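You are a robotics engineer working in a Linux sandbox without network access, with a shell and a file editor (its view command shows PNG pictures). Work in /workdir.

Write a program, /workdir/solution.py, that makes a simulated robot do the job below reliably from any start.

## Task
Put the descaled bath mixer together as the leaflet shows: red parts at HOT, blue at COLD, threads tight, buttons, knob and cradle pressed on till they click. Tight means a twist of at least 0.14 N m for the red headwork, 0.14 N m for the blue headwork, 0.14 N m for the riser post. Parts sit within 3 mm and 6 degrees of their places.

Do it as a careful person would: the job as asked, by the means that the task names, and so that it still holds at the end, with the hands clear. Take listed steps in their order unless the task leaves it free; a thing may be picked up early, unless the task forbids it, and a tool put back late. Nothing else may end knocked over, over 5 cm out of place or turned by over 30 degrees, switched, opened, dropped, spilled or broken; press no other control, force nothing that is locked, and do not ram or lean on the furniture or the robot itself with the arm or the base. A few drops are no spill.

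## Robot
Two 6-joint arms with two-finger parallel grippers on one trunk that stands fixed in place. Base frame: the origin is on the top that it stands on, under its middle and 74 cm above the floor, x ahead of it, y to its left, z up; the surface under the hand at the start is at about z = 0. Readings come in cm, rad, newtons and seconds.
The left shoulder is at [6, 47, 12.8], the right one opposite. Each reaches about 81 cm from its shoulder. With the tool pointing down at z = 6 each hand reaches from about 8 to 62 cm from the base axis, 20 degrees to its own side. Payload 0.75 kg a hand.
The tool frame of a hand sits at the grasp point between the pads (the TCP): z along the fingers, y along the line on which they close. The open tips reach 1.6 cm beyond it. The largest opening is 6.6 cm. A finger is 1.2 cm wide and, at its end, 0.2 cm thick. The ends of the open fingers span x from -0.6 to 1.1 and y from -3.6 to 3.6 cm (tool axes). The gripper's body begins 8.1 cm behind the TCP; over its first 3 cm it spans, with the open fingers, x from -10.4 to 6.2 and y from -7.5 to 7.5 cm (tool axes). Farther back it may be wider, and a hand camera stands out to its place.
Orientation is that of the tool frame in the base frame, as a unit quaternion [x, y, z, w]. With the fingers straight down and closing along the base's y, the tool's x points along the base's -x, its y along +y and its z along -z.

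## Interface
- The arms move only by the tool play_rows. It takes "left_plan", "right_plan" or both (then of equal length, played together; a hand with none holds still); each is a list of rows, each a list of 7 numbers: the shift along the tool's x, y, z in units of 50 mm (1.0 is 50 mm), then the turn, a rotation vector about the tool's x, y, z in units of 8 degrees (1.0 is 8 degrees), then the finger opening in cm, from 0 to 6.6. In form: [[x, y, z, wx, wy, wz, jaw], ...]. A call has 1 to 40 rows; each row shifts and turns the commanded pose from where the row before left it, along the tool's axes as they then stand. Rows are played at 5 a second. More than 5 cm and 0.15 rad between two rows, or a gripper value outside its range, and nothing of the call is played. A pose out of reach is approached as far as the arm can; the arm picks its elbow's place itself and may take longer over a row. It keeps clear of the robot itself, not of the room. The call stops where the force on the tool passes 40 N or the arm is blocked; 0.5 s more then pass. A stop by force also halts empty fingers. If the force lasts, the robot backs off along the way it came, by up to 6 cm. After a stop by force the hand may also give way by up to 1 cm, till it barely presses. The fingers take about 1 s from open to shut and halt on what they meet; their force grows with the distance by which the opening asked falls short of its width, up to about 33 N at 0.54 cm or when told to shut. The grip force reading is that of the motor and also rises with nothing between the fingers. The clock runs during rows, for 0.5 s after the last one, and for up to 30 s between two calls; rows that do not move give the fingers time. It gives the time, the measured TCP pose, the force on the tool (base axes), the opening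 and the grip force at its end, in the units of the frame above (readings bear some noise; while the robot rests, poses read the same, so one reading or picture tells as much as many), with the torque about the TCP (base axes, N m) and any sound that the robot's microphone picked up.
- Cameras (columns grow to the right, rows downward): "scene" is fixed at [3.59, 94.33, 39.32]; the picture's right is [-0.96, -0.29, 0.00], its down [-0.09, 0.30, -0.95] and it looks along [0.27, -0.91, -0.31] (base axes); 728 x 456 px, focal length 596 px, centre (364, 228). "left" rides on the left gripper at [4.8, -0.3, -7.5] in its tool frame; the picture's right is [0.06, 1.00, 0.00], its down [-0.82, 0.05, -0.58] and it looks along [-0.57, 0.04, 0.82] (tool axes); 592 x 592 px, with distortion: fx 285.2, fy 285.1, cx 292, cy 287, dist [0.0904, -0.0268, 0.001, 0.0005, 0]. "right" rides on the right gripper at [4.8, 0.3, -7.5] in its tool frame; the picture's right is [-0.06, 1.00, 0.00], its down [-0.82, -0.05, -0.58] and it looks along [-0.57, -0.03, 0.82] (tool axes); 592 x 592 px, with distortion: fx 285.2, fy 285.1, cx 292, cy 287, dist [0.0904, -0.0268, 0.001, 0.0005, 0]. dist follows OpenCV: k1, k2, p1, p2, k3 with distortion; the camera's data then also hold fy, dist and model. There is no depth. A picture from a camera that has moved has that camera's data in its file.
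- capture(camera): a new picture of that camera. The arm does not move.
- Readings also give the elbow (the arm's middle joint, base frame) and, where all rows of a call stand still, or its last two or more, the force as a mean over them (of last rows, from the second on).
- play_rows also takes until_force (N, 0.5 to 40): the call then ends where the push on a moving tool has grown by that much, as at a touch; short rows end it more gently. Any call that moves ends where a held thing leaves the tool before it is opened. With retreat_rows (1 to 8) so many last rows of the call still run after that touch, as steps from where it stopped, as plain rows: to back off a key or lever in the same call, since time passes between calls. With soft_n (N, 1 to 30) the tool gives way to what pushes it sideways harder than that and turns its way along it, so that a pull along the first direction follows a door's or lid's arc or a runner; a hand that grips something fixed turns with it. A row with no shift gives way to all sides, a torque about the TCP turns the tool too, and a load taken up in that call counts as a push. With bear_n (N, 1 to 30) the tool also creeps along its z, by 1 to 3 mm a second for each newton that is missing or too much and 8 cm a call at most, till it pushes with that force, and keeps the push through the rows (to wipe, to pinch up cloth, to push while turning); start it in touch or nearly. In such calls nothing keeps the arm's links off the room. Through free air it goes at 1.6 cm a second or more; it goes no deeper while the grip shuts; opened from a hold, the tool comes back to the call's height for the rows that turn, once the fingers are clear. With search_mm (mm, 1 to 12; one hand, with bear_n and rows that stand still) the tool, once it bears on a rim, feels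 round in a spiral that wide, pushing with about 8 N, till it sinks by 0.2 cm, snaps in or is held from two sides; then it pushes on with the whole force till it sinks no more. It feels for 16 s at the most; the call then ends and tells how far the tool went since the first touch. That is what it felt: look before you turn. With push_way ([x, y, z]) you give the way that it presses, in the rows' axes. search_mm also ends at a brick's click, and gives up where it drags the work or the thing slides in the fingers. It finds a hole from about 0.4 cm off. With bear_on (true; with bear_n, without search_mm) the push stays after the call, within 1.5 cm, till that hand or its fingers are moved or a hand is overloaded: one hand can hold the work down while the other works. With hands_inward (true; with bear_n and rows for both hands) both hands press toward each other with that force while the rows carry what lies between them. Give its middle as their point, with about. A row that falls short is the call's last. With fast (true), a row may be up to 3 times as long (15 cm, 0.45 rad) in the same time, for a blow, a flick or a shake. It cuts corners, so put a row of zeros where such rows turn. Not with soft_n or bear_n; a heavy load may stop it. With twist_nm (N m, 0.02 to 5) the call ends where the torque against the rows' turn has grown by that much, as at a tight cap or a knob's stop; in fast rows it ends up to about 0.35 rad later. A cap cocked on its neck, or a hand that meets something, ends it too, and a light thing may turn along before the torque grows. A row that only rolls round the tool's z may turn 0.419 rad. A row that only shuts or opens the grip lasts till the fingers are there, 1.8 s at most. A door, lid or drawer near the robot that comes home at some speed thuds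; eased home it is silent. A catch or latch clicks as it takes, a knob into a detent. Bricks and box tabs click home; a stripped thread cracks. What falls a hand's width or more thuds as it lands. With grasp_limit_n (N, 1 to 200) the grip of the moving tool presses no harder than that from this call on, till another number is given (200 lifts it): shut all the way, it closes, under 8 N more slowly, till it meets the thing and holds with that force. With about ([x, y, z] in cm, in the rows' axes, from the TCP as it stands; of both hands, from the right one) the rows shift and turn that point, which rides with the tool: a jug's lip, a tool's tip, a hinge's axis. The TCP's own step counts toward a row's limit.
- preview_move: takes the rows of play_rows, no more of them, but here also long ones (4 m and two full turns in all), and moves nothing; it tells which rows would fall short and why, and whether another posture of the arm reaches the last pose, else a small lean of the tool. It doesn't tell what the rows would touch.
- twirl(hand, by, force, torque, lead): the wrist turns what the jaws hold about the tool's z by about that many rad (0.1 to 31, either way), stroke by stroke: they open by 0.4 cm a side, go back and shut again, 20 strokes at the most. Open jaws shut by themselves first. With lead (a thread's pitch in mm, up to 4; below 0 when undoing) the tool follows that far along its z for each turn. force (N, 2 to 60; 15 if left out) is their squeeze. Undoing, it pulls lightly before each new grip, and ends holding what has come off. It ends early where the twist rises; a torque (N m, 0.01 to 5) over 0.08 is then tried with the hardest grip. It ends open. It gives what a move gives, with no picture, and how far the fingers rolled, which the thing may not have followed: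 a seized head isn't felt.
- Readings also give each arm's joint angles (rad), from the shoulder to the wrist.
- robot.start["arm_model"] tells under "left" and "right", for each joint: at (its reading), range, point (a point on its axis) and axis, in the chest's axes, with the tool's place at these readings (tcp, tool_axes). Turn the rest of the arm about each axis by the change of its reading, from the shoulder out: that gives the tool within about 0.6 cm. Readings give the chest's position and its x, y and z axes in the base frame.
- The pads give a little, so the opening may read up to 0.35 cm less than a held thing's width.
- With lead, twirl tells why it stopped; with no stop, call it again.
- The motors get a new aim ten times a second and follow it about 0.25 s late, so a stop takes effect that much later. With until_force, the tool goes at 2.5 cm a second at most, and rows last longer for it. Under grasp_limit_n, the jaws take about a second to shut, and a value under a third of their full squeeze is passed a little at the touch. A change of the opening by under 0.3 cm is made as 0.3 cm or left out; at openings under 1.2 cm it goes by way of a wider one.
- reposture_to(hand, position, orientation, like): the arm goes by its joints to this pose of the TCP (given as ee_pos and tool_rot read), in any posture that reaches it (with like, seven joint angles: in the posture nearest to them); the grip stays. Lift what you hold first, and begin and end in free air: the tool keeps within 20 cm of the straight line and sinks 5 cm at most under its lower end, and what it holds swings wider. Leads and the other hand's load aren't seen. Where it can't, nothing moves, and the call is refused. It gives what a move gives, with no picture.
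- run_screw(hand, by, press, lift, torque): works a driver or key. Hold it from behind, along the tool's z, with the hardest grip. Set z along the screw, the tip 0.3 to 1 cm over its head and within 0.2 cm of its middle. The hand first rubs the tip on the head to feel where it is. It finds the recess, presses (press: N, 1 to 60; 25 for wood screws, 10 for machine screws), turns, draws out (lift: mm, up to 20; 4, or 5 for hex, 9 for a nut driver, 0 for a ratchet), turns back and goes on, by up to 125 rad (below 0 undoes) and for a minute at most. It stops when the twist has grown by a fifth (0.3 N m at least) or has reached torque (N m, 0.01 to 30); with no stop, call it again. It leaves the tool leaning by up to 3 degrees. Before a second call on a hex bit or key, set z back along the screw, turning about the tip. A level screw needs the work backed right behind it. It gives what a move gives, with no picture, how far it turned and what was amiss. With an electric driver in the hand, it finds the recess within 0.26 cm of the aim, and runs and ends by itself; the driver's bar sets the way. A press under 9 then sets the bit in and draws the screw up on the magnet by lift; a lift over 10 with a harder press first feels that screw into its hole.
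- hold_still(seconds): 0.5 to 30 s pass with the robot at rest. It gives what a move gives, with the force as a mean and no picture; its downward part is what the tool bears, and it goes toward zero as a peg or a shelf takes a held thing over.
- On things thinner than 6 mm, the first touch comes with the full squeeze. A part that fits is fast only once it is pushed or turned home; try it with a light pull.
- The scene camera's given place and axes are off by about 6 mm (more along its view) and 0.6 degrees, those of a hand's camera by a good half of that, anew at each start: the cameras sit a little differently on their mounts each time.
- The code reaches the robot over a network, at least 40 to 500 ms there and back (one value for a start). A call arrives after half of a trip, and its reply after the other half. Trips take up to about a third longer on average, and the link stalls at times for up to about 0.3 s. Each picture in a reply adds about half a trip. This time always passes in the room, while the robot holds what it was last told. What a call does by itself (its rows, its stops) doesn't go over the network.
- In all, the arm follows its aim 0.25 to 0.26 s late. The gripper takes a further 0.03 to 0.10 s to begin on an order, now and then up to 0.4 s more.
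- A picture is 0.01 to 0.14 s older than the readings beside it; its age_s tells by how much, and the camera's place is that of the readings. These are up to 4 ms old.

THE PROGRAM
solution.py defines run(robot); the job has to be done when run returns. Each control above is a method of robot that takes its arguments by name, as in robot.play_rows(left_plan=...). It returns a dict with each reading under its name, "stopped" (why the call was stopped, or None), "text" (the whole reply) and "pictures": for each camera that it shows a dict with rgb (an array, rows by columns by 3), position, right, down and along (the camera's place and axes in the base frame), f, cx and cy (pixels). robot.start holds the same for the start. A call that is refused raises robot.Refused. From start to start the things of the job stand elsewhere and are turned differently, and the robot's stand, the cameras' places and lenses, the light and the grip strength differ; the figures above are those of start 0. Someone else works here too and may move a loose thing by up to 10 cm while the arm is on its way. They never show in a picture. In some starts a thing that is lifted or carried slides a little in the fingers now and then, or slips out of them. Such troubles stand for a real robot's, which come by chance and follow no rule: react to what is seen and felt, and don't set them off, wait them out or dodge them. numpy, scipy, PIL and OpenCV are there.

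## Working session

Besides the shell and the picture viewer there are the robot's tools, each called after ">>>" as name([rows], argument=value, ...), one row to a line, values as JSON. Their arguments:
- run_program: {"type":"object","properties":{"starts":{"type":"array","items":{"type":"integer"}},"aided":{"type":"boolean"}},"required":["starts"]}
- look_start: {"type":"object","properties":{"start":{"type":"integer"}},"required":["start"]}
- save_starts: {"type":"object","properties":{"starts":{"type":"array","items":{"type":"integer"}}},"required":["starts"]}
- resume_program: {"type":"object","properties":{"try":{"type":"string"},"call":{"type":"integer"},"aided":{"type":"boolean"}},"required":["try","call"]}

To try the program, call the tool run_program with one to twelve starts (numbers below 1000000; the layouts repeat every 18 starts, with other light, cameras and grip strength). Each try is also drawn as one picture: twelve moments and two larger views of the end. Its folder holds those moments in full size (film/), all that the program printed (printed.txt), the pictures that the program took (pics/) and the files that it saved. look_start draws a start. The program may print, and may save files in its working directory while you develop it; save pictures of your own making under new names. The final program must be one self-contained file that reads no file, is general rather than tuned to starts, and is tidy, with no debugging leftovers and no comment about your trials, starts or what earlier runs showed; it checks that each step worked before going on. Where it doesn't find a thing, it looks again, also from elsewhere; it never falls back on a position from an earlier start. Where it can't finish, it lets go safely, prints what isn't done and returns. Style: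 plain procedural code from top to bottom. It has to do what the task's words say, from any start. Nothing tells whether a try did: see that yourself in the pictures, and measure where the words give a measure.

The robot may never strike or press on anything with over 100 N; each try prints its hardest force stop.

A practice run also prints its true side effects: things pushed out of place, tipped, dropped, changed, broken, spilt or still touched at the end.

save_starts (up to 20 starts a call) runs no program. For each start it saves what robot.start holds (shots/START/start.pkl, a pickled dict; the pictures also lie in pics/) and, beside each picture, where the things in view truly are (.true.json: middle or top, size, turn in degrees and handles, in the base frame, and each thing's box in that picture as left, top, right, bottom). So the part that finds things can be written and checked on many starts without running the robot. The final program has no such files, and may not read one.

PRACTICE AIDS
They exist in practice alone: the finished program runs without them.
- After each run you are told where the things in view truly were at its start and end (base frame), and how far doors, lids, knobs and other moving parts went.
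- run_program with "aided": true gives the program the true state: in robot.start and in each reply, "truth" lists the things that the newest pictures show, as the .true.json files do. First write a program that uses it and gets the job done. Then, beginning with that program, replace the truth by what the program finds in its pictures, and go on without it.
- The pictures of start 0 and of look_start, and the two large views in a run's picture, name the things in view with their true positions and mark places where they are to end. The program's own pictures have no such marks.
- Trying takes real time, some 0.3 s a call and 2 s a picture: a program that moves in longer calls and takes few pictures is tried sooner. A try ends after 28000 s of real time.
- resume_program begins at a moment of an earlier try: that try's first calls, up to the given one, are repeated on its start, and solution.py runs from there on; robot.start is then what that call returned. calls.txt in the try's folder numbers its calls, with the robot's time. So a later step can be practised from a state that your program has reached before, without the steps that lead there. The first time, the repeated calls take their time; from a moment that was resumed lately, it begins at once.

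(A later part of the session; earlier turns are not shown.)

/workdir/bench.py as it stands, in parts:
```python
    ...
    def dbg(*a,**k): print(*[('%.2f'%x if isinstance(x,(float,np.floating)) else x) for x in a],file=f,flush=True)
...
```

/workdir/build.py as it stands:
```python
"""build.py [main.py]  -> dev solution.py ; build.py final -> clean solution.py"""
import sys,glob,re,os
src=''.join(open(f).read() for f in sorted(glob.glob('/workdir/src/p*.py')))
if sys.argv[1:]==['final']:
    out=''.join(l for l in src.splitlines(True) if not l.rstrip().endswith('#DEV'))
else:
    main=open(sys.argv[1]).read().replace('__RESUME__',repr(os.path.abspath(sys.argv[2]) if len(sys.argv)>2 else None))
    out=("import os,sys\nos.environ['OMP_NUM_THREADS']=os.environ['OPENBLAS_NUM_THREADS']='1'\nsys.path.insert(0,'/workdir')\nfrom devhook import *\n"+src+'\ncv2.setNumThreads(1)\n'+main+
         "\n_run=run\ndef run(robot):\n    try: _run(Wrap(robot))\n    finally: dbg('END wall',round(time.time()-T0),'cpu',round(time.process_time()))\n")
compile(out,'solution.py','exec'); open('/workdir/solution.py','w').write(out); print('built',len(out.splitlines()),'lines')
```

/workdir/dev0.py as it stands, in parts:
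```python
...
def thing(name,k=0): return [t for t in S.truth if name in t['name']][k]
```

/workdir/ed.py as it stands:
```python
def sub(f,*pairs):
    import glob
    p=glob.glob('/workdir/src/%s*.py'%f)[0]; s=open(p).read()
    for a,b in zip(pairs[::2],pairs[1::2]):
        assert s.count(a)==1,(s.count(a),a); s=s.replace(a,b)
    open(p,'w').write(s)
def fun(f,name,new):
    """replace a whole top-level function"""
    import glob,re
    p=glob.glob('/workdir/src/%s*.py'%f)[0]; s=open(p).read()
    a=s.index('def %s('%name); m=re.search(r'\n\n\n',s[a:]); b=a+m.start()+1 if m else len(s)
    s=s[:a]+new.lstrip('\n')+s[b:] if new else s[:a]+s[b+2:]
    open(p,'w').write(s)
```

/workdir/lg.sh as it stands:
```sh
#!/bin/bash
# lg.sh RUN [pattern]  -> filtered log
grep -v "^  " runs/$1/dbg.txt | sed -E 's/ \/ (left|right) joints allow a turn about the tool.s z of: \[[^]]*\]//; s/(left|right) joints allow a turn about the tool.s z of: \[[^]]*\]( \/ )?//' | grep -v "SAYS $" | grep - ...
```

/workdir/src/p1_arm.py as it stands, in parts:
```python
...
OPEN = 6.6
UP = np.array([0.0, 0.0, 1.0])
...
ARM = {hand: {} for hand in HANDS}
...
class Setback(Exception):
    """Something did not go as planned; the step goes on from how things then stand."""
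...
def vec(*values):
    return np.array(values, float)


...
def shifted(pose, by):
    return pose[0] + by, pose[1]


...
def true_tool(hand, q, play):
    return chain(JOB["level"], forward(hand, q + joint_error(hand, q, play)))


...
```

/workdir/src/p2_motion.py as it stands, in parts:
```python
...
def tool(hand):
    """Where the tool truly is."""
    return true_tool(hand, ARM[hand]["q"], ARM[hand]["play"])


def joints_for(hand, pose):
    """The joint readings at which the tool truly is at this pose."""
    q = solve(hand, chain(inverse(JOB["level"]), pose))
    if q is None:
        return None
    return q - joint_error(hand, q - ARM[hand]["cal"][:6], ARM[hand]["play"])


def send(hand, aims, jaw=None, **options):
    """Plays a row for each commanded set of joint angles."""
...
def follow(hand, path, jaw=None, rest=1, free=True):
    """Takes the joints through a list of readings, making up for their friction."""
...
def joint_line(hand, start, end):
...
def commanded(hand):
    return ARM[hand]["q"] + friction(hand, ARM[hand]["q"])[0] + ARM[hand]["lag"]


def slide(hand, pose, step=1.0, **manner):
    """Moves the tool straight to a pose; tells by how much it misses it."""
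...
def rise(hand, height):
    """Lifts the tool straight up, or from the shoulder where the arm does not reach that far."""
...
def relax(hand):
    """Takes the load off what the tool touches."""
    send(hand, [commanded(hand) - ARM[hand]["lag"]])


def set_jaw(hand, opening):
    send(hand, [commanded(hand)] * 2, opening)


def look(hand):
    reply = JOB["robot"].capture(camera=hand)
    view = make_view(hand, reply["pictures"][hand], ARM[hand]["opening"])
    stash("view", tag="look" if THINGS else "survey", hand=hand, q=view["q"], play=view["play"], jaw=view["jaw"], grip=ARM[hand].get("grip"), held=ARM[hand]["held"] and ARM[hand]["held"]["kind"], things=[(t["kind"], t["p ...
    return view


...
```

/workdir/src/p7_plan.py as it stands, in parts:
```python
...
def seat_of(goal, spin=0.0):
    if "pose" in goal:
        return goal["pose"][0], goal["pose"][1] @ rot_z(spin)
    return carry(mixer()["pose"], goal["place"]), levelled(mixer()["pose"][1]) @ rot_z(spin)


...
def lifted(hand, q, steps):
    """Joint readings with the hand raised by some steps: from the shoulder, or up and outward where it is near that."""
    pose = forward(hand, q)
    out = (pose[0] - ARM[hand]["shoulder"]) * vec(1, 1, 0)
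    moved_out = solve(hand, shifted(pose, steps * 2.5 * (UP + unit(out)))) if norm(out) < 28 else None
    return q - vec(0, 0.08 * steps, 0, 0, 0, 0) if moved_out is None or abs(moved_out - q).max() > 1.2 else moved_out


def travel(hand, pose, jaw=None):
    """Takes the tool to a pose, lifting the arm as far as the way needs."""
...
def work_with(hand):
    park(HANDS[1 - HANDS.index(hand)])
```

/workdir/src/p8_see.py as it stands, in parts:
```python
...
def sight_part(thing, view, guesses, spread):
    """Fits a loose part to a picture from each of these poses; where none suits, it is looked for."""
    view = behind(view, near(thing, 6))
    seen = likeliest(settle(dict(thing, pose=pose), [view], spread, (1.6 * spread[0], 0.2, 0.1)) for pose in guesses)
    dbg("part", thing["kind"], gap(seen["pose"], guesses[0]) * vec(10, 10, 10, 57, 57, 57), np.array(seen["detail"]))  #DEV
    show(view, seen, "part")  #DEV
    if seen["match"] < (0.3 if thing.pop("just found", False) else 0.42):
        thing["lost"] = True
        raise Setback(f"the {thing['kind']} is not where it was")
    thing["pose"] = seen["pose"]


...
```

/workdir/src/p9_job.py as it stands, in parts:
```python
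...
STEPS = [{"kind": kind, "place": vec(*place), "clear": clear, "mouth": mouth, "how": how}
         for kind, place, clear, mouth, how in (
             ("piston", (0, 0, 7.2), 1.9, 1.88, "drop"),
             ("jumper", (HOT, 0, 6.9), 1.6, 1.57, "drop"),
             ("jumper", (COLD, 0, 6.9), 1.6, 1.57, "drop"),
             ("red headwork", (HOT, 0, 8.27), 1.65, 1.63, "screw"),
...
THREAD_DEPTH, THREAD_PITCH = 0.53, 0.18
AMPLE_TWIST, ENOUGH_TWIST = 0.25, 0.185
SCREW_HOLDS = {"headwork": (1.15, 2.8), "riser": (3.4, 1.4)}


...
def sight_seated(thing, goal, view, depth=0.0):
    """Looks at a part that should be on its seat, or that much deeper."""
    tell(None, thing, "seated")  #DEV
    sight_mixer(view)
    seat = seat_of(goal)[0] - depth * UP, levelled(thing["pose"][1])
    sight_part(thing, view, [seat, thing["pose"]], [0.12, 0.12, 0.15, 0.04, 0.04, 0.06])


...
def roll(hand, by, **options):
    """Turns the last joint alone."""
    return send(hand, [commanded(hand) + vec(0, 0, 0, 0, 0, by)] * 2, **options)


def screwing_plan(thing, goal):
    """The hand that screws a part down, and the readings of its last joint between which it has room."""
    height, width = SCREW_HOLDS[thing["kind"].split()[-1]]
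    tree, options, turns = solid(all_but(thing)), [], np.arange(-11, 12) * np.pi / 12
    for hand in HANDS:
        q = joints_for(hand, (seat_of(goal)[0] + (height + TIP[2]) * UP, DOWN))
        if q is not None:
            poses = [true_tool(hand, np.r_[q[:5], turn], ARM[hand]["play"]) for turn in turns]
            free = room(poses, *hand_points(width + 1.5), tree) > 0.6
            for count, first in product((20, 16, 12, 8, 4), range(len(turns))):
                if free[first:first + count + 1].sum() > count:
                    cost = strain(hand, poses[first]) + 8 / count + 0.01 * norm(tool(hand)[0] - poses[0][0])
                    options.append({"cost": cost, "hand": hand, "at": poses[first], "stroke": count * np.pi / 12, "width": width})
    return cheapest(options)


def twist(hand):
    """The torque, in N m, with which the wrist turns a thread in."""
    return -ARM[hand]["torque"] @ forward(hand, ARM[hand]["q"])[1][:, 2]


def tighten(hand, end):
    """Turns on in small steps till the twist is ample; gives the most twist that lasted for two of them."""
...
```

```bash
cd /workdir && cp -r src old/src_012 && cat ed.py && python3 - <<'EOF'
from ed import *
sub('p9','''AMPLE_TWIST, ENOUGH_TWIST = 0.25, 0.185
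SCREW_HOLDS = {"headwork": (1.15, 2.8), "riser": (3.4, 1.4)}
''','''AMPLE_TWIST, ENOUGH_TWIST = 0.34, 0.2

# The fingertips' height on a part and its width there: first for running it down, last for making it tight.
SCREW_HOLDS = {"headwork": [(1.15, 2.8)], "riser": [(3.4, 1.4), (1.05, 3.5)]}
''')
fun('p9','roll','''def roll(hand, by, step=0.29, **options):
    """Turns the last joint alone."""
    turns = [*np.linspace(0, by, int(abs(by) / step) + 2)[1:], by]
    return send(hand, [commanded(hand) + vec(0, 0, 0, 0, 0, turn) for turn in turns], **options)
''')
sub('p9','''    height, width = SCREW_HOLDS[thing["kind"].split()[-1]]
''','''    height, width = SCREW_HOLDS[thing["kind"].split()[-1]][0]
''',', "stroke": count * np.pi / 12, "width": width})',', "stroke": count * np.pi / 12})')
fun('p9','tighten','''def tighten(hand, end, width):
    """Turns on in small steps till the twist is ample; gives the most twist that lasted for two of them."""
    arm, twists = ARM[hand], [0, 0]
    while len(twists) < 30 and arm["q"][5] < end and arm["opening"] > width - 0.45 and min(twists[-2:]) < AMPLE_TWIST:
        roll(hand, 0.035 if twists[-1] < AMPLE_TWIST else 0.012)
        twists.append(twist(hand))
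    dbg("twist", arm["q"][5], arm["opening"], [round(100 * t) for t in twists[2:]], arm["force"])  #DEV
    return max(map(min, twists, twists[1:]))
''')
fun('p9','screw','''def turn_in(hand, at, holds, stroke):
    """Turns the part between the open fingers in, stroke by stroke; gives the twist that it was made tight with."""
    arm, (height, width) = ARM[hand], holds[0]
    start, twists, snug = arm["q"][5], [0], False
    for turned in np.arange(0, 42, stroke):
        slide(hand, shifted(at, (height - holds[0][0] - min(turned / 2 / np.pi * THREAD_PITCH + snug, THREAD_DEPTH)) * UP),
              step=0.4, free=not snug)
        set_jaw(hand, 0)
        dbg("stroke", 10 * (tool(hand)[0] - at[0]), arm["opening"], twist(hand), arm["force"])  #DEV
        if arm["opening"] < width - 0.6:
            break
        slide(hand, shifted(tool(hand), -(0.3 if snug else 0.1) * UP), free=False)
        ran = roll(hand, start + stroke - arm["q"][5], 0.09 if snug or turned + stroke > 17 else 0.29, twist_nm=0.12)
        dbg("rolled", ran, arm["q"][5] - start, 10 * (tool(hand)[0] - at[0]), arm["opening"], twist(hand), arm["lag"][5], arm["force"])  #DEV
        if (not ran or twist(hand) > 0.14) and (height, width) == holds[-1]:
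            twists.append(tighten(hand, start + stroke + 0.1, width))
        if twists[-1] >= AMPLE_TWIST or sum(vec(*twists) > ENOUGH_TWIST) >= 3:
            break
        snug = len(holds) > 1 and (snug or not ran or turned > 18)
        height, width = holds[-1 if snug else 0]
        set_jaw(hand, width + 1.3)
        if snug:
            slide(hand, shifted(tool(hand), 0.3 * UP))
        roll(hand, start - arm["q"][5])
    relax(hand)
    set_jaw(hand, width + 1.3)
    return max(twists)


def screw(thing, goal):
    """Screws a part down; tells whether it got tight."""
    plan, holds = screwing_plan(thing, goal), SCREW_HOLDS[thing["kind"].split()[-1]]
    if plan["cost"] == np.inf:
        raise Setback("the thread is out of reach")
    hand, on_seat = plan["hand"], plan["at"][0] - seat_of(goal)[0]
    dbg("SCREW", hand, plan["cost"], plan["stroke"])  #DEV
    work_with(hand)
    travel(hand, true_tool(hand, lifted(hand, joints_for(hand, plan["at"]), 1), ARM[hand]["play"]), OPEN)
    sight_seated(thing, goal, look(hand))
    at = seat_of(goal)[0] + on_seat, plan["at"][1]
    above = joints_for(hand, at)
    if above is None:
        raise Setback("the thread is out of reach")
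    follow(hand, joint_line(hand, ARM[hand]["q"], lifted(hand, above, 0.2)), holds[0][1] + 1.3, rest=2)
    slide(hand, at)
    reached = turn_in(hand, at, holds, plan["stroke"])
    rise(hand, 3.5)
    set_jaw(hand, OPEN)
    sight_seated(thing, goal, look(hand), THREAD_DEPTH)
    return reached > ENOUGH_TWIST and (thing["pose"][0] - seat_of(goal)[0])[2] < 0.25 - THREAD_DEPTH
''')
sub('p8','''(0.3 if thing.pop("just found", False) else 0.42):
        thing["lost"] = True
        raise Setback(f"the''','''(0.3 if thing.pop("just found", False) else 0.39):
        thing["lost"] = True
        raise Setback(f"the''')
EOF
sed -i '/^def EXP/d' m_dev.py
cat m_dev.py > m_exp.py; cat >> m_exp.py <<'EOF'
S=int(os.getcwd().split('start')[-1])
STEPS[:]=[STEPS[3],STEPS[12]] if S%2 else [STEPS[12]]
EOF
python3 build.py m_exp.py; free -m
```

```text
def sub(f,*pairs):
    import glob
    p=glob.glob('/workdir/src/%s*.py'%f)[0]; s=open(p).read()
    for a,b in zip(pairs[::2],pairs[1::2]):
        assert s.count(a)==1,(s.count(a),a); s=s.replace(a,b)
    open(p,'w').write(s)
def fun(f,name,new):
    """replace a whole top-level function"""
    import glob,re
    p=glob.glob('/workdir/src/%s*.py'%f)[0]; s=open(p).read()
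    a=s.index('def %s('%name); m=re.search(r'\n\n\n',s[a:]); b=a+m.start()+1 if m else len(s)
    s=s[:a]+new.lstrip('\n')+s[b:] if new else s[:a]+s[b+2:]
    open(p,'w').write(s)
built 2204 lines
               total        used        free      shared  buff/cache   available
Mem:            3984         351        3170          13         694        3633
Swap:              0           0           0
```

>>> run_program(starts=[19,20,22,24,25,44,28,15,16,17], aided=true)

```text
start 19: the program ran to its end; ended at 1212 s after 542 calls; force stops 0; side effects: none; picture: runs/013_start19/film.png
truly, at the start (base frame, cm): bath mixer body middle [31.0, 1.8, 4.6], turned -80.0 degrees; washer jumper middle [28.9, 33.8, 2.3], turned -1.0 degrees; bell shroud middle [37.3, 31.7, 2.1], turned -161.0 degrees; washer jumper middle [12.0, 27.8, 0.6], turned -87.0 degrees; bell shroud middle [36.5, 22.8, 2.4], turned -154.0 degrees; diverter piston middle [29.2, 30.3, 2.4], turned -96.0 degrees; cross handle middle [28.7, -21.3, 1.8], turned -79.0 degrees; cross handle middle [25.7, -32.5, 1.3], turned -37.0 degrees; shower handset middle [43.9, -26.0, 3.4], turned -79.0 degrees; red headwork middle [25.2, 26.5, 2.1], turned 141.0 degrees; red index button middle [19.1, 25.6, 1.5], turned -80.0 degrees; blue headwork middle [33.8, 37.5, 2.1], turned -72.0 degrees; blue index button middle [21.7, 21.7, 1.5], turned 103.0 degrees; diverter knob middle [25.5, 22.0, 1.9], turned -80.0 degrees; riser post middle [35.5, -22.5, 2.1], turned 122.0 degrees; handset cradle middle [37.5, -32.3, 3.1], turned -79.0 degrees
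truly, at the end (base frame, cm): bath mixer body middle [30.9, 1.8, 4.6], turned -80.0 degrees; bell shroud middle [34.7, -6.6, 10.1], turned 125.0 degrees; bell shroud middle [31.6, 11.1, 10.1], turned -133.0 degrees; cross handle middle [31.6, 11.0, 12.6], turned 100.0 degrees; cross handle middle [34.7, -6.6, 12.6], turned -80.0 degrees; shower handset middle [32.9, 3.6, 19.8], turned -80.0 degrees; red index button middle [31.6, 11.0, 14.3], turned -75.0 degrees; blue index button middle [34.7, -6.7, 14.3], turned -5.0 degrees; diverter knob middle [27.6, 1.2, 9.3], turned -117.0 degrees; riser post middle [33.1, 2.2, 13.6], turned -117.0 degrees; handset cradle middle [33.1, 2.2, 20.0], turned 100.0 degrees; valve parts board middle [26.0, 29.4, 1.0], turned -80.0 degrees; shower parts board middle [36.3, -27.0, 2.2], turned -79.0 degrees; orange towel middle [48.4, 48.0, 2.5], its own corners [[47.3, 56.0, 0.5], [39.1, 44.4, 1.5], [58.2, 44.7, 0.3], [44.0, 53.4, 5.4]], 24% lying open

start 20: the program ran to its end; ended at 1758 s after 818 calls; force stops 0; side effects: none; picture: runs/013_start20/film.png
truly, at the start (base frame, cm): bath mixer body middle [27.8, -1.1, 4.6], turned 117.0 degrees; washer jumper middle [10.0, 22.6, 0.6], turned -71.0 degrees; bell shroud middle [20.6, 33.4, 2.4], turned -147.0 degrees; washer jumper middle [16.1, 25.6, 2.3], turned -76.0 degrees; bell shroud middle [23.4, 23.9, 2.4], turned 115.0 degrees; diverter piston middle [28.5, 35.2, 2.4], turned 140.0 degrees; cross handle middle [28.4, -25.8, 1.8], turned 162.0 degrees; cross handle middle [30.9, -39.4, 1.8], turned 155.0 degrees; shower handset middle [45.9, -29.8, 3.4], turned -76.0 degrees; red headwork middle [33.3, 33.6, 1.3], turned 40.0 degrees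; red index button middle [13.7, 19.5, 1.1], turned -45.0 degrees; blue headwork middle [31.7, 25.5, 4.2], turned -76.0 degrees; blue index button middle [16.2, 14.4, 1.5], turned 90.0 degrees; diverter knob middle [24.1, 17.6, 1.9], turned -76.0 degrees; riser post middle [37.0, -25.3, 6.2], turned -76.0 degrees; handset cradle middle [39.9, -36.4, 3.1], turned -76.0 degrees
truly, at the end (base frame, cm): bath mixer body middle [27.0, 0.1, 4.6], turned 112.0 degrees; bell shroud middle [21.6, 7.6, 10.1], turned 180.0 degrees; bell shroud middle [28.3, -9.2, 10.1], turned -176.0 degrees; cross handle middle [21.6, 7.6, 12.6], turned -160.0 degrees; cross handle middle [28.2, -9.1, 12.6], turned -161.0 degrees; shower handset middle [45.8, -29.9, 3.4], turned -76.0 degrees; red index button middle [28.2, -9.1, 14.3], turned 52.0 degrees; blue index button middle [21.5, 7.6, 14.3], turned -137.0 degrees; diverter knob middle [30.1, 1.3, 9.3], turned -131.0 degrees; riser post middle [24.9, -0.8, 13.6], turned -36.0 degrees; handset cradle middle [24.9, -0.8, 20.1], turned 116.0 degrees; valve parts board middle [23.8, 25.1, 1.0], turned -75.0 degrees; orange towel middle [45.0, 45.3, 2.5], its own corners [[43.3, 53.2, 0.5], [36.0, 41.0, 1.5], [55.0, 42.7, 0.3], [40.2, 50.3, 5.4]], 24% lying open; shower parts board middle [38.4, -31.2, 2.2], turned -76.0 degrees
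Not done (a thing was not found): cradle, handset

start 22: the program ran to its end; ended at 1963 s after 948 calls; force stops 0; side effects: none; picture: runs/013_start22/film.png
truly, at the start (base frame, cm): bath mixer body middle [33.4, 2.5, 4.6], turned -76.0 degrees; washer jumper middle [16.0, 35.3, 2.3], turned 5.0 degrees; bell shroud middle [27.6, 35.7, 2.4], turned 133.0 degrees; washer jumper middle [16.3, 31.8, 2.3], turned 141.0 degrees; bell shroud middle [27.6, 28.3, 2.4], turned -76.0 degrees; diverter piston middle [32.3, 23.6, 2.4], turned -76.0 degrees; cross handle middle [30.8, -16.9, 1.8], turned 0.0 degrees; cross handle middle [36.0, -35.3, 1.8], turned 21.0 degrees; shower handset middle [48.2, -25.3, 3.4], turned -76.0 degrees; red headwork middle [34.8, 34.6, 2.1], turned -8.0 degrees; red index button middle [16.2, 24.3, 1.1], turned -92.0 degrees; blue headwork middle [35.6, 26.0, 2.1], turned -171.0 degrees; blue index button middle [17.5, 19.8, 1.1], turned 12.0 degrees; diverter knob middle [26.6, 22.2, 1.9], turned -76.0 degrees; riser post middle [39.3, -20.8, 6.2], turned -76.0 degrees; handset cradle middle [42.1, -31.9, 3.1], turned -76.0 degrees
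truly, at the end (base frame, cm): bath mixer body middle [34.4, 1.9, 4.6], turned -80.0 degrees; bell shroud middle [38.2, -6.7, 10.1], turned 19.0 degrees; bell shroud middle [35.1, 11.2, 10.1], turned -76.0 degrees; cross handle middle [38.1, -6.6, 12.6], turned 9.0 degrees; cross handle middle [35.1, 11.2, 12.6], turned -171.0 degrees; shower handset middle [48.1, -25.4, 3.4], turned -76.0 degrees; red index button middle [35.1, 11.2, 14.3], turned 23.0 degrees; blue index button middle [38.2, -6.6, 14.3], turned 145.0 degrees; diverter knob middle [31.1, 1.4, 9.3], turned -125.0 degrees; riser post middle [36.6, 2.3, 13.6], turned -48.0 degrees; handset cradle middle [36.6, 2.3, 20.1], turned -138.0 degrees; valve parts board middle [26.6, 29.6, 1.0], turned -76.0 degrees; orange towel middle [47.7, 49.8, 2.5], its own corners [[46.1, 57.6, 0.5], [38.7, 45.6, 1.5], [57.7, 47.1, 0.3], [43.0, 54.8, 5.4]], 24% lying open; shower parts board middle [40.7, -26.6, 2.2], turned -76.0 degrees
Not done (a thing was not found): cradle, handset

start 24: the program ran to its end; ended at 1035 s after 563 calls; force stops 0; side effects: none; picture: runs/013_start24/film.png
truly, at the start (base frame, cm): bath mixer body middle [24.8, 1.1, 4.6], turned -165.0 degrees; washer jumper middle [22.4, 39.4, 0.6], turned 8.0 degrees; bell shroud middle [31.3, 28.8, 2.4], turned -156.0 degrees; washer jumper middle [25.4, 31.5, 2.3], turned 158.0 degrees; bell shroud middle [18.2, 28.6, 2.1], turned 39.0 degrees; diverter piston middle [38.3, 25.9, 2.4], turned -162.0 degrees; cross handle middle [24.1, -24.5, 1.8], turned 0.0 degrees; cross handle middle [21.4, -34.0, 1.8], turned 100.0 degrees; shower handset middle [37.6, -32.9, 3.4], turned -90.0 degrees; red headwork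 middle [37.4, 31.7, 4.2], turned -90.0 degrees; red index button middle [23.1, 22.2, 1.5], turned 134.0 degrees; blue headwork middle [38.2, 18.9, 2.1], turned 53.0 degrees; blue index button middle [17.9, 16.8, 1.0], turned 88.0 degrees; diverter knob middle [28.1, 19.0, 1.9], turned -90.0 degrees; riser post middle [30.0, -26.4, 6.2], turned -90.0 degrees; handset cradle middle [30.1, -37.9, 3.1], turned -90.0 degrees
truly, at the end (base frame, cm): bath mixer body middle [24.8, 1.2, 4.6], turned -165.0 degrees; bell shroud middle [34.0, 1.3, 10.1], turned -141.0 degrees; bell shroud middle [16.8, -3.4, 10.1], turned 69.0 degrees; diverter piston middle [25.4, -1.0, 8.8], turned 170.0 degrees; cross handle middle [16.7, -3.3, 12.6], turned -74.0 degrees; cross handle middle [34.1, 1.2, 12.6], turned -165.0 degrees; shower handset middle [26.9, -0.6, 19.8], turned -165.0 degrees; red index button middle [34.1, 1.2, 14.3], turned -179.0 degrees; blue index button middle [16.7, -3.3, 14.3], turned 119.0 degrees; diverter knob middle [24.0, 4.4, 9.3], turned -124.0 degrees; riser post middle [25.4, -1.0, 13.6], turned -61.0 degrees; handset cradle middle [25.4, -1.0, 20.0], turned -166.0 degrees; shower parts board middle [29.8, -32.4, 2.2], turned -90.0 degrees; valve parts board middle [29.9, 26.2, 1.0], turned -90.0 degrees; yellow t-shirt middle [52.4, -44.9, 3.1], its own corners (two of the hem, then the upper outer ends) [[49.3, -46.1, 0.9], [51.8, -46.7, 0.1], [58.3, -53.5, 0.1], [49.7, -34.9, 0.2]], the middle of its top edge [56.8, -43.3, 0.2], 22% lying open; orange towel middle [55.3, 40.6, 2.5], its own corners [[55.6, 48.6, 0.5], [45.5, 38.7, 1.5], [64.3, 35.5, 0.3], [51.9, 46.6, 5.4]], 24% lying open

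start 25: the program ran to its end; ended at 1721 s after 807 calls; force stops 0; side effects: none; picture: runs/013_start25/film.png
truly, at the start (base frame, cm): bath mixer body middle [35.9, -2.9, 4.6], turned -82.0 degrees; washer jumper middle [33.0, 28.4, 2.3], turned -173.0 degrees; bell shroud middle [36.9, 36.8, 2.1], turned 97.0 degrees; washer jumper middle [21.6, 26.1, 2.3], turned -149.0 degrees; bell shroud middle [38.4, 30.1, 2.4], turned 131.0 degrees; diverter piston middle [18.2, 32.6, 0.8], turned 100.0 degrees; cross handle middle [34.0, -20.7, 1.4], turned -84.0 degrees; cross handle middle [33.2, -35.3, 1.8], turned -87.0 degrees; shower handset middle [47.2, -33.6, 3.4], turned -87.0 degrees; red headwork middle [41.3, 19.9, 2.1], turned 120.0 degrees; red index button middle [25.1, 21.4, 1.5], turned -82.0 degrees; blue headwork middle [25.8, 32.3, 2.1], turned 98.0 degrees; blue index button middle [21.5, 8.7, 0.7], turned -112.0 degrees; diverter knob middle [32.1, 19.7, 1.9], turned 26.0 degrees; riser post middle [30.2, -29.7, 1.8], turned -167.0 degrees; handset cradle middle [39.9, -38.9, 3.1], turned -87.0 degrees
truly, at the end (base frame, cm): bath mixer body middle [35.9, -2.9, 4.6], turned -82.0 degrees; bell shroud middle [39.5, -11.4, 10.1], turned -57.0 degrees; bell shroud middle [37.0, 6.3, 10.1], turned -106.0 degrees; cross handle middle [39.4, -11.5, 12.6], turned -172.0 degrees; cross handle middle [37.0, 6.3, 12.6], turned 8.0 degrees; shower handset middle [47.0, -33.6, 3.4], turned -87.0 degrees; blue index button middle [39.4, -11.5, 14.3], turned -144.0 degrees; diverter knob middle [32.6, -3.3, 9.3], turned 164.0 degrees; riser post middle [38.2, -2.5, 13.6], turned 165.0 degrees; handset cradle middle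 [38.2, -2.6, 20.1], turned -35.0 degrees; shower parts board middle [39.5, -33.5, 2.2], turned -87.0 degrees; valve parts board middle [32.2, 24.9, 1.0], turned -82.0 degrees
Not done (a thing was not found): cradle, handset

start 44: the program ran to its end; ended at 1215 s after 650 calls; force stops 1, the hardest at 40 N; side effects: none; picture: runs/013_start44/film.png
truly, at the start (base frame, cm): bath mixer body middle [27.7, 4.2, 4.6], turned -16.0 degrees; washer jumper middle [40.4, 42.4, 2.3], turned -74.0 degrees; bell shroud middle [26.9, 45.2, 2.0], turned -53.0 degrees; washer jumper middle [36.4, 36.5, 2.3], turned -147.0 degrees; bell shroud middle [34.0, 31.9, 2.4], turned -93.0 degrees; diverter piston middle [39.9, 28.8, 2.4], turned 132.0 degrees; cross handle middle [22.7, -15.3, 1.8], turned -100.0 degrees; cross handle middle [21.2, -23.6, 1.8], turned -100.0 degrees; shower handset middle [35.1, -25.2, 3.4], turned -100.0 degrees; red headwork middle [45.2, 39.9, 2.1], turned 33.0 degrees; red index button middle [27.4, 29.9, 1.5], turned -73.0 degrees; blue headwork middle [22.3, 35.3, 2.1], turned 175.0 degrees; blue index button middle [20.6, 27.3, 0.7], turned -73.0 degrees; diverter knob middle [31.2, 26.4, 1.9], turned -93.0 degrees; riser post middle [28.9, -17.4, 6.2], turned -100.0 degrees; handset cradle middle [26.8, -28.8, 3.1], turned -100.0 degrees
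truly, at the end (base frame, cm): bath mixer body middle [27.7, 4.5, 4.6], turned -16.0 degrees; bell shroud middle [36.9, 4.3, 10.1], turned 131.0 degrees; bell shroud middle [19.7, 9.2, 10.1], turned -104.0 degrees; cross handle middle [19.7, 9.3, 12.6], turned 74.0 degrees; cross handle middle [37.0, 4.3, 12.6], turned -17.0 degrees; shower handset middle [26.9, 7.1, 19.8], turned -16.0 degrees; red index button middle [19.7, 9.2, 14.3], turned -112.0 degrees; diverter knob middle [26.8, 1.4, 9.3], turned -123.0 degrees; riser post middle [28.3, 6.7, 13.6], turned -55.0 degrees; handset cradle middle [28.3, 6.7, 20.0], turned -15.0 degrees; valve parts board middle [33.5, 33.5, 1.0], turned -93.0 degrees; shower parts board middle [27.7, -23.4, 2.2], turned -100.0 degrees; yellow t-shirt middle [51.8, -38.9, 3.1], its own corners (two of the hem, then the upper outer ends) [[48.5, -39.8, 0.9], [51.1, -40.6, 0.1], [57.1, -47.8, 0.1], [49.7, -28.8, 0.2]], the middle of its top edge [56.3, -37.5, 0.2], 22% lying open; orange towel middle [59.6, 46.3, 2.4], its own corners [[60.5, 54.3, 0.6], [49.8, 45.0, 1.5], [68.4, 40.7, 0.3], [56.7, 52.6, 5.2]], 24% lying open

start 28: the program ran to its end; ended at 1505 s after 678 calls; force stops 1, the hardest at 40 N; side effects: none; picture: runs/013_start28/film.png
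truly, at the start (base frame, cm): bath mixer body middle [30.8, 3.5, 4.6], turned -76.0 degrees; washer jumper middle [21.7, 27.7, 2.3], turned -9.0 degrees; bell shroud middle [23.1, 36.1, 2.4], turned -76.0 degrees; washer jumper middle [9.1, 33.1, 0.6], turned 164.0 degrees; bell shroud middle [28.6, 43.4, 2.1], turned 4.0 degrees; diverter piston middle [29.8, 28.8, 2.4], turned 166.0 degrees; cross handle middle [29.8, -20.1, 1.8], turned -83.0 degrees; cross handle middle [29.1, -32.1, 1.8], turned -114.0 degrees; shower handset middle [44.6, -25.9, 3.4], turned -83.0 degrees; red headwork middle [33.0, 33.1, 2.1], turned -58.0 degrees; red index button middle [17.2, 26.4, 1.5], turned -76.0 degrees; blue headwork middle [34.0, 25.0, 2.1], turned -63.0 degrees; blue index button middle [19.4, 19.5, 1.5], turned 21.0 degrees; diverter knob middle [28.9, 22.9, 1.9], turned 122.0 degrees; riser post middle [36.4, -20.3, 6.2], turned -83.0 degrees; handset cradle middle [37.8, -31.7, 3.1], turned -83.0 degrees
truly, at the end (base frame, cm): bath mixer body middle [30.6, 3.4, 4.6], turned -75.0 degrees; bell shroud middle [30.6, 12.6, 10.1], turned -104.0 degrees; bell shroud middle [35.2, -4.6, 10.1], turned -169.0 degrees; cross handle middle [35.2, -4.6, 12.6], turned -81.0 degrees; cross handle middle [30.6, 12.7, 12.6], turned 17.0 degrees; shower handset middle [32.5, 5.3, 19.8], turned -75.0 degrees; red index button middle [30.5, 12.7, 14.3], turned -77.0 degrees; blue index button middle [35.2, -4.7, 14.3], turned -8.0 degrees; diverter knob middle [27.5, 2.6, 9.3], turned 8.0 degrees; riser post middle [32.9, 4.0, 13.6], turned -44.0 degrees; handset cradle middle [32.9, 4.0, 20.0], turned -74.0 degrees; valve parts board middle [23.9, 30.7, 1.0], turned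 -76.0 degrees; orange towel middle [44.9, 50.9, 2.5], its own corners [[43.2, 58.8, 0.5], [35.9, 46.6, 1.5], [54.9, 48.3, 0.3], [40.1, 55.9, 5.4]], 24% lying open; shower parts board middle [36.8, -26.3, 2.2], turned -83.0 degrees

start 15: the program ran to its end; ended at 2112 s after 973 calls; force stops 0; side effects: none; picture: runs/013_start15/film.png
truly, at the start (base frame, cm): bath mixer body middle [35.6, -3.4, 4.6], turned -96.0 degrees; washer jumper middle [45.7, 17.9, 2.3], turned -20.0 degrees; bell shroud middle [49.3, 29.3, 2.4], turned -68.0 degrees; washer jumper middle [25.0, 27.4, 0.6], turned -97.0 degrees; bell shroud middle [39.0, 22.9, 2.4], turned -96.0 degrees; diverter piston middle [31.3, 31.6, 2.4], turned 108.0 degrees; cross handle middle [25.3, -21.1, 1.8], turned 151.0 degrees; cross handle middle [23.6, -38.4, 1.8], turned 170.0 degrees; shower handset middle [39.9, -34.6, 3.4], turned -96.0 degrees; red headwork middle [38.7, 36.8, 1.0], turned 88.0 degrees; red index button middle [29.7, 22.9, 1.5], turned 97.0 degrees; blue headwork middle [42.1, 27.6, 2.1], turned -78.0 degrees; blue index button middle [30.4, 18.2, 1.5], turned -96.0 degrees; diverter knob middle [39.2, 16.7, 1.9], turned 76.0 degrees; riser post middle [33.1, -27.3, 6.2], turned -96.0 degrees; handset cradle middle [31.9, -38.7, 3.1], turned -96.0 degrees
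truly, at the end (base frame, cm): bath mixer body middle [35.6, -3.3, 4.6], turned -96.0 degrees; bell shroud middle [38.9, 5.4, 10.1], turned -95.0 degrees; bell shroud middle [37.1, -12.5, 10.1], turned -49.0 degrees; cross handle middle [38.9, 5.4, 12.6], turned 86.0 degrees; cross handle middle [37.1, -12.5, 12.6], turned -97.0 degrees; shower handset middle [39.7, -34.7, 3.4], turned -96.0 degrees; blue index button middle [37.0, -12.5, 14.3], turned 9.0 degrees; diverter knob middle [32.4, -3.0, 9.3], turned 58.0 degrees; riser post middle [37.9, -3.5, 13.6], turned -71.0 degrees; handset cradle middle [37.9, -3.5, 20.1], turned -33.0 degrees; shower parts board middle [32.3, -33.3, 2.2], turned -96.0 degrees; valve parts board middle [38.7, 24.4, 1.0], turned -96.0 degrees; yellow t-shirt middle [53.5, -48.7, 3.1], its own corners (two of the hem, then the upper outer ends) [[50.2, -49.5, 0.9], [52.7, -50.5, 0.1], [58.4, -57.9, 0.1], [51.9, -38.5, 0.2]], the middle of its top edge [58.0, -47.5, 0.2], 22% lying open; folded green t-shirt middle [21.9, -42.2, -17.6], turned -95.0 degrees; folded blue t-shirt middle [21.7, -43.0, -19.7], turned -97.0 degrees
Not done (a thing was not found): cradle, handset

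start 16: the program ran to its end; ended at 1169 s after 669 calls; force stops 1, the hardest at 40 N; side effects: none; picture: runs/013_start16/film.png
truly, at the start (base frame, cm): bath mixer body middle [32.4, -1.2, 4.6], turned -127.0 degrees; washer jumper middle [35.8, 33.2, 2.3], turned -166.0 degrees; bell shroud middle [29.3, 34.6, 2.4], turned -78.0 degrees; washer jumper middle [22.0, 30.0, 2.3], turned -78.0 degrees; bell shroud middle [30.7, 27.7, 2.4], turned -78.0 degrees; diverter piston middle [39.4, 39.6, 1.6], turned -178.0 degrees; cross handle middle [33.7, -22.2, 1.8], turned -78.0 degrees; cross handle middle [32.2, -31.3, 1.8], turned 177.0 degrees; shower handset middle [49.0, -26.8, 3.4], turned -78.0 degrees; red headwork middle [33.7, 39.7, 2.1], turned 150.0 degrees; red index button middle [23.0, 25.1, 1.5], turned -78.0 degrees; blue headwork middle [34.0, 22.5, 2.1], turned -170.0 degrees; blue index button middle [21.5, 16.1, 1.0], turned -25.0 degrees; diverter knob middle [29.5, 21.6, 1.9], turned -78.0 degrees; riser post middle [40.3, -21.9, 6.2], turned -78.0 degrees; handset cradle middle [42.6, -33.1, 3.1], turned -78.0 degrees
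truly, at the end (base frame, cm): bath mixer body middle [32.4, -0.7, 4.6], turned -126.0 degrees; bell shroud middle [29.1, -9.4, 10.1], turned -27.0 degrees; bell shroud middle [39.8, 5.1, 10.1], turned -17.0 degrees; cross handle middle [29.0, -9.4, 12.6], turned -126.0 degrees; cross handle middle [39.7, 5.1, 12.6], turned 144.0 degrees; shower handset middle [35.2, -0.9, 19.8], turned -127.0 degrees; red index button middle [39.7, 5.1, 14.3], turned -7.0 degrees; blue index button middle [29.0, -9.3, 14.3], turned -43.0 degrees; diverter knob middle [29.8, 1.2, 9.3], turned -94.0 degrees; riser post middle [34.3, -2.1, 13.6], turned -47.0 degrees; handset cradle middle [34.3, -2.1, 20.0], turned -127.0 degrees; valve parts board middle [29.8, 29.0, 1.0], turned -78.0 degrees; shower parts board middle [41.1, -27.8, 2.2], turned -79.0 degrees; orange towel middle [51.8, 48.2, 2.5], its own corners [[50.5, 56.2, 0.5], [42.6, 44.4, 1.5], [61.7, 45.1, 0.3], [47.3, 53.5, 5.4]], 24% lying open

start 17: the program ran to its end; ended at 2022 s after 899 calls; force stops 0; side effects: none; picture: runs/013_start17/film.png
truly, at the start (base frame, cm): bath mixer body middle [38.0, 3.7, 4.6], turned -87.0 degrees; washer jumper middle [28.7, 38.3, 2.3], turned -87.0 degrees; bell shroud middle [34.8, 39.3, 2.4], turned 41.0 degrees; washer jumper middle [28.9, 33.8, 2.3], turned -87.0 degrees; bell shroud middle [34.5, 29.6, 2.4], turned -150.0 degrees; diverter piston middle [25.6, 43.6, 0.8], turned -178.0 degrees; cross handle middle [32.6, -21.1, 1.8], turned -89.0 degrees; cross handle middle [31.0, -30.8, 1.8], turned -88.0 degrees; shower handset middle [46.7, -28.5, 3.4], turned -89.0 degrees; red headwork middle [41.5, 41.3, 2.1], turned 152.0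 degrees; red index button middle [29.2, 28.8, 1.5], turned -87.0 degrees; blue headwork middle [42.5, 23.3, 2.1], turned -149.0 degrees; blue index button middle [24.7, 21.8, 0.7], turned -59.0 degrees; diverter knob middle [34.2, 22.7, 1.9], turned 37.0 degrees; riser post middle [39.1, -22.0, 6.2], turned -89.0 degrees; handset cradle middle [39.3, -33.5, 3.1], turned -89.0 degrees
truly, at the end (base frame, cm): bath mixer body middle [37.8, 3.7, 4.6], turned -87.0 degrees; bell shroud middle [40.5, -5.0, 10.1], turned 88.0 degrees; bell shroud middle [39.8, 12.8, 10.1], turned -165.0 degrees; cross handle middle [39.7, 12.9, 12.6], turned -86.0 degrees; cross handle middle [40.5, -5.1, 12.6], turned 3.0 degrees; shower handset middle [46.5, -28.6, 3.4], turned -90.0 degrees; red index button middle [39.7, 12.9, 14.3], turned -88.0 degrees; blue index button middle [40.5, -5.1, 14.3], turned 38.0 degrees; diverter knob middle [34.5, 3.6, 9.3], turned 1.0 degrees; riser post middle [40.1, 3.9, 13.6], turned -169.0 degrees; handset cradle middle [40.1, 3.8, 20.1], turned 119.0 degrees; valve parts board middle [36.5, 31.4, 1.0], turned -87.0 degrees; shower parts board middle [39.0, -28.1, 2.2], turned -90.0 degrees; orange towel middle [61.2, 47.3, 2.5], its own corners [[61.1, 55.4, 0.5], [51.5, 45.0, 1.5], [70.5, 42.8, 0.3], [57.5, 53.2, 5.4]], 24% lying open
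Not done (a thing was not found): cradle, handset
```

```bash
cd /workdir; sort -k2 -n /tmp/mem.txt | tail -2; for s in 22 15; do echo == $s; ./lg.sh 013_start$s "" 190 | awk '/PLAN cradle/{f=1} f' | head -52; done
```

```text
22:17:40 2468 7.69 304588 python3.13
22:16:39 2518 5.32 303276 python3.13
== 22
[587 1074s] PLAN cradle 1.83 cradle relay right (0, 0, 0) [ 42.29 -31.77   3.03]
[590 1088s] part cradle [ 0.28 -0.37  0.04 -0.08  0.45  0.06] [0.66 1.   1.  ]
[590 1088s] TRUE take cradle [35.09 -1.47  0.8 ] tilt 0 yaw 1 mixer [33.4, 2.1, 4.6] -77
[592 1091s] at part [-0.46  0.79  0.31] [ 0.5 -0.5  1.5]
[593 1092s] opening 1.75
[596 1101s] held [-0.38  0.04  0.17 -0.11  0.6   0.35] [0.64 1.   1.  ]
[597 1102s] bring 1.20 [ 0.03 -1.02 -1.37] [ 0.5  6.9 -2.5]
[598 1104s] bring 0.30 [ 0.82 -0.13  2.  ] [-0.5  0.9  1.4]
[599 1106s] bring -0.25 [1.12 0.06 2.78] [-0.2  0.9  4. ]
[610 1124s] AGAIN cradle 4 [ 0.03 -0.01  0.01] [0.64 1.   4.  ]
[610 1124s] FOUND cradle [14.2  -0.04  2.27] 0.323 0.64
[610 1124s] PLAN cradle 0.725 cradle direct left (0, 0, -10) [14.18 -0.03  2.23]
[613 1138s] part cradle [-0.13 -1.54  0.44 -0.28  0.8  -0.03] [0.5 1.  1. ]
[613 1138s] TRUE take cradle [ -2.18 -21.5   -0.  ] tilt 0 yaw -13 mixer [33.4, 2.1, 4.6] -77
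[615 1141s] at part [-0.54  0.63 -1.02] [ 0.8 -0.1  1.6]
[616 1143s] opening 1.75
[619 1148s] held [-0.93  0.09 -1.21 -0.23  0.26  0.32] [0.55 1.   1.  ]
[619 1148s] mixer [-0.67 -0.78 -0.01 -0.43  0.25 -0.25] 0.577
[620 1150s] bring 2.10 [-0.06 -0.93  3.14] [ 4.6 -7.2  2.8]
[621 1150s] held [ 0.07  0.07 -0.43 -0.13  0.03 -0.1 ] [0.56 1.   1.  ]
[621 1150s] mixer [ 0.13 -0.16  0.01 -0.03  0.03  0.1 ] 0.581
[622 1151s] bring 1.50 [ 0.59 -0.1  -1.04] [ 4.3 -7.4  2. ]
[623 1152s] bring 0.70 [ 0.84 -0.34  2.85] [ 2.  -1.   1.2]
[624 1154s] bring 0.20 [ 0.83 -0.26  7.84] [ 2.7 -4.7  4.6]
[625 1154s] TRUE blocked at 0.98 cradle [ 0.03  0.05 18.7 ] tilt 1 yaw 0 mixer [33.4, 2.1, 4.6] -77
[626 1155s] bring 1.38 [ 0.75 -0.81 -2.48] [-3.9  5.9 -4.9]
[627 1155s] held [ 0.04 -0.06 -0.29  0.26  0.02  0.15] [0.55 1.   1.  ]
[627 1155s] mixer [-0.13  0.02 -0.03 -0.04  0.   -0.06] 0.574
[628 1156s] bring 1.33 [1.37 0.35 2.79] [ 5.3 -7.   1.3]
[629 1158s] bring 1.33 [-1.   -0.39 -0.72] [-1.8  3.3 -2.4]
[630 1159s] bring 0.53 [-0.3  -0.31  4.37] [ 5.2 -6.1  3.1]
[631 1161s] bring -0.30 [ 0.47 -0.46  3.64] [-1.5  1.8  9. ]
[632 1163s] push 12 [-0.19  0.51 -0.1 ] [  6.7 -10.1  16.2]
[633 1164s] push 18 [-0.64  1.67 -2.54] [ 4.6 -8.7 14.7]
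[637 1169s] TRUE seated cradle [ 0.01 -0.04 17.8 ] tilt 0 yaw 0 mixer [33.4, 2.1, 4.6] -77
[637 1169s] mixer [-0.56  0.25  0.32  0.23  0.24  0.01] 0.532
[637 1169s] part cradle [-0.72  0.21 -0.87 -0.95  0.35  0.03] [0.56 1.   1.  ]
[637 1169s] seat? [-0.04 -0.06 -0.09] [ 1.02 -0.24]
[639 1173s] TRUE seated cradle [-0.07  0.08 17.8 ] tilt 0 yaw -16 mixer [33.4, 2.1, 4.6] -77
[639 1173s] mixer [ 0.81 -0.02 -0.21 -0.33 -0.51  0.16] 0.459
[639 1173s] part cradle [ 0.57 -0.07 -1.25  1.55 -0.22 -0.58] [0.25 1.   1.  ]
[639 1173s] SETBACK the cradle is not where it was
[648 1192s] AGAIN cradle 4 [0.03 0.05 0.09] [0.56 1.   4.  ]
[648 1192s] FOUND cradle [35.77  2.72 20.09] 0.679 0.562
[648 1192s] seat? [0.04 0.03 0.03] [  0.68 -15.68]
[648 1192s] PLAN cradle 2.69 cradle direct left (0, 0, 10) [35.77  2.72 20.09]
[650 1205s] part cradle [ 0.46  0.28  0.35 -1.15 -0.14  0.18] [0.56 1.   1.  ]
[650 1205s] TRUE take cradle [-0.07  0.08 17.8 ] tilt 0 yaw -16 mixer [33.4, 2.1, 4.6] -77
[652 1209s] at part [ 0.08 -0.55  0.28] [ 4.6 -6.5  2.1]
[653 1210s] opening 1.75
[656 1214s] held [ 0.28 -0.27 -0.51  0.67 -0.82  0.43] [0.51 1.   1.  ]
[656 1214s] mixer [ 0.36  0.3  -0.2   0.21 -0.16  0.07] 0.567
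== 15
[642 1245s] PLAN cradle 1.14 cradle direct right (0, 0, -10) [ 31.74 -38.55   3.03]
[644 1252s] part cradle [ 0.17  0.03  0.25 -0.11 -0.27 -0.2 ] [0.61 1.   1.  ]
[644 1252s] TRUE take cradle [35.59 -2.28  0.8 ] tilt 0 yaw 0 mixer [35.6, -3.3, 4.6] -96
[646 1255s] at part [-0.22 -0.29 -0.46] [0.7 0.2 2.3]
[647 1257s] opening 1.76
[650 1263s] held [-0.08  0.33  0.31 -1.14 -0.65  0.21] [0.59 1.   1.  ]
[650 1263s] mixer [ 0.1   0.32  0.36  0.45 -0.28  0.15] 0.593
[651 1265s] bring 2.10 [-1.4  -0.26  1.57] [6.5 8.  3.4]
[652 1265s] held [ 0.02  0.03  0.16 -0.03 -0.   -0.14] [0.58 1.   1.  ]
[652 1265s] mixer [ 0.04 -0.07 -0.01  0.05  0.04 -0.09] 0.594
[653 1266s] bring 1.50 [-0.04  0.56 -2.15] [-0.9 -1.5 -0.8]
[654 1268s] bring 0.70 [-0.57  0.58  3.45] [6.1 9.  2. ]
[655 1269s] bring 0.20 [-1.11  0.03  3.16] [6.1 8.7 1.5]
[656 1271s] bring -0.30 [-0.82  0.4   4.18] [-0.5 -0.5  4.3]
[657 1273s] push 12 [-0.09 -0.08 -0.67] [ 5.7  7.4 15.9]
[658 1275s] push 18 [-0.52 -0.96 -1.6 ] [10.7 13.9 22. ]
[662 1279s] TRUE seated cradle [-0.04  0.01 17.8 ] tilt 0 yaw 0 mixer [35.6, -3.3, 4.6] -96
[662 1279s] mixer [-0.09 -0.51 -0.06 -0.21 -0.01 -0.04] 0.544
[662 1279s] part cradle [-0.38 -0.48  0.46 -0.14  0.25  0.38] [0.58 1.   1.  ]
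[662 1279s] seat? [ 0.05 -0.03  0.05] [0.29 0.3 ]
[664 1285s] TRUE seated cradle [-0.04  0.01 17.8 ] tilt 0 yaw -8 mixer [35.6, -3.3, 4.6] -96
[664 1285s] mixer [-0.93  0.01  0.38 -0.04  0.26  0.11] 0.515
[664 1285s] part cradle [-1.26 -0.47  1.4  -0.08 -1.94 -2.58] [0.34 1.   1.  ]
[664 1285s] SETBACK the cradle is not where it was
[673 1304s] AGAIN cradle 4 [-0.01  0.04 -0.01] [0.58 1.   4.  ]
[673 1304s] FOUND cradle [37.8  -3.38 20.07] 0.386 0.583
[673 1304s] seat? [ 0.03 -0.04 -0.  ] [ 0.39 -9.16]
[673 1304s] PLAN cradle 2.96 cradle direct right (0, 0, 10) [37.8  -3.38 20.07]
[676 1322s] part cradle [ 0.03 -0.02  0.23  0.25  1.01 -0.76] [0.54 1.   1.  ]
[676 1322s] TRUE take cradle [-0.04  0.01 17.8 ] tilt 0 yaw -9 mixer [35.6, -3.3, 4.6] -96
[678 1326s] at part [-0.07 -0.42 -0.42] [4.9 7.  2.4]
[679 1328s] opening 1.76
[682 1332s] held [-0.16 -0.01 -0.38  0.04 -0.17 -1.39] [0.53 1.   1.  ]
[682 1332s] mixer [-0.44 -0.69 -0.89 -0.17  0.11 -0.32] 0.543
[683 1334s] bring 2.10 [-0.04 -1.18  1.53] [-2.  -2.2 -0.9]
[684 1334s] held [-0.04 -0.18  0.29  0.66 -0.29 -0.27] [0.53 1.   1.  ]
[684 1334s] mixer [ 0.2   0.09 -0.05  0.03  0.1  -0.15] 0.51
[685 1335s] bring 1.50 [0.35 1.29 2.07] [6.  5.8 2.6]
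[686 1336s] bring 1.50 [ 0.45  0.69 -0.53] [6.6 7.5 2.1]
[687 1338s] bring 0.70 [-0.56 -0.41  1.21] [5.1 6.5 2.4]
[688 1340s] bring 0.20 [-0.87 -0.48 -0.18] [6.1 7.2 2.3]
[689 1341s] bring -0.30 [-0.63 -0.2   4.85] [4.3 6.1 4.6]
[690 1343s] push 12 [-0.22 -0.67 -0.71] [ 6.1  9.4 12.6]
[691 1345s] push 18 [-0.36 -1.93 -3.15] [ 8.7 15.2 20.7]
[695 1349s] TRUE seated cradle [-0.04  0.01 17.8 ] tilt 0 yaw 0 mixer [35.6, -3.3, 4.6] -96
[695 1349s] mixer [ 0.44  0.8   0.75  0.46 -0.33  0.19] 0.524
[695 1349s] part cradle [-0.57  0.53  0.7  -0.02  0.59 -0.48] [0.53 1.   1.  ]
[695 1349s] seat? [-0.05 -0.06  0.07] [ 0.59 -0.52]
[697 1355s] TRUE seated cradle [-0.05  0.11 17.8 ] tilt 0 yaw 51 mixer [35.6, -3.3, 4.6] -96
[697 1355s] mixer [ 0.32 -0.01  0.33 -0.1  -0.22  0.17] 0.507
[697 1355s] part cradle [-0.68  0.39  0.41  1.35  2.81  0.97] [0.3  0.77 1.  ]
[697 1355s] SETBACK the cradle is not where it was
```

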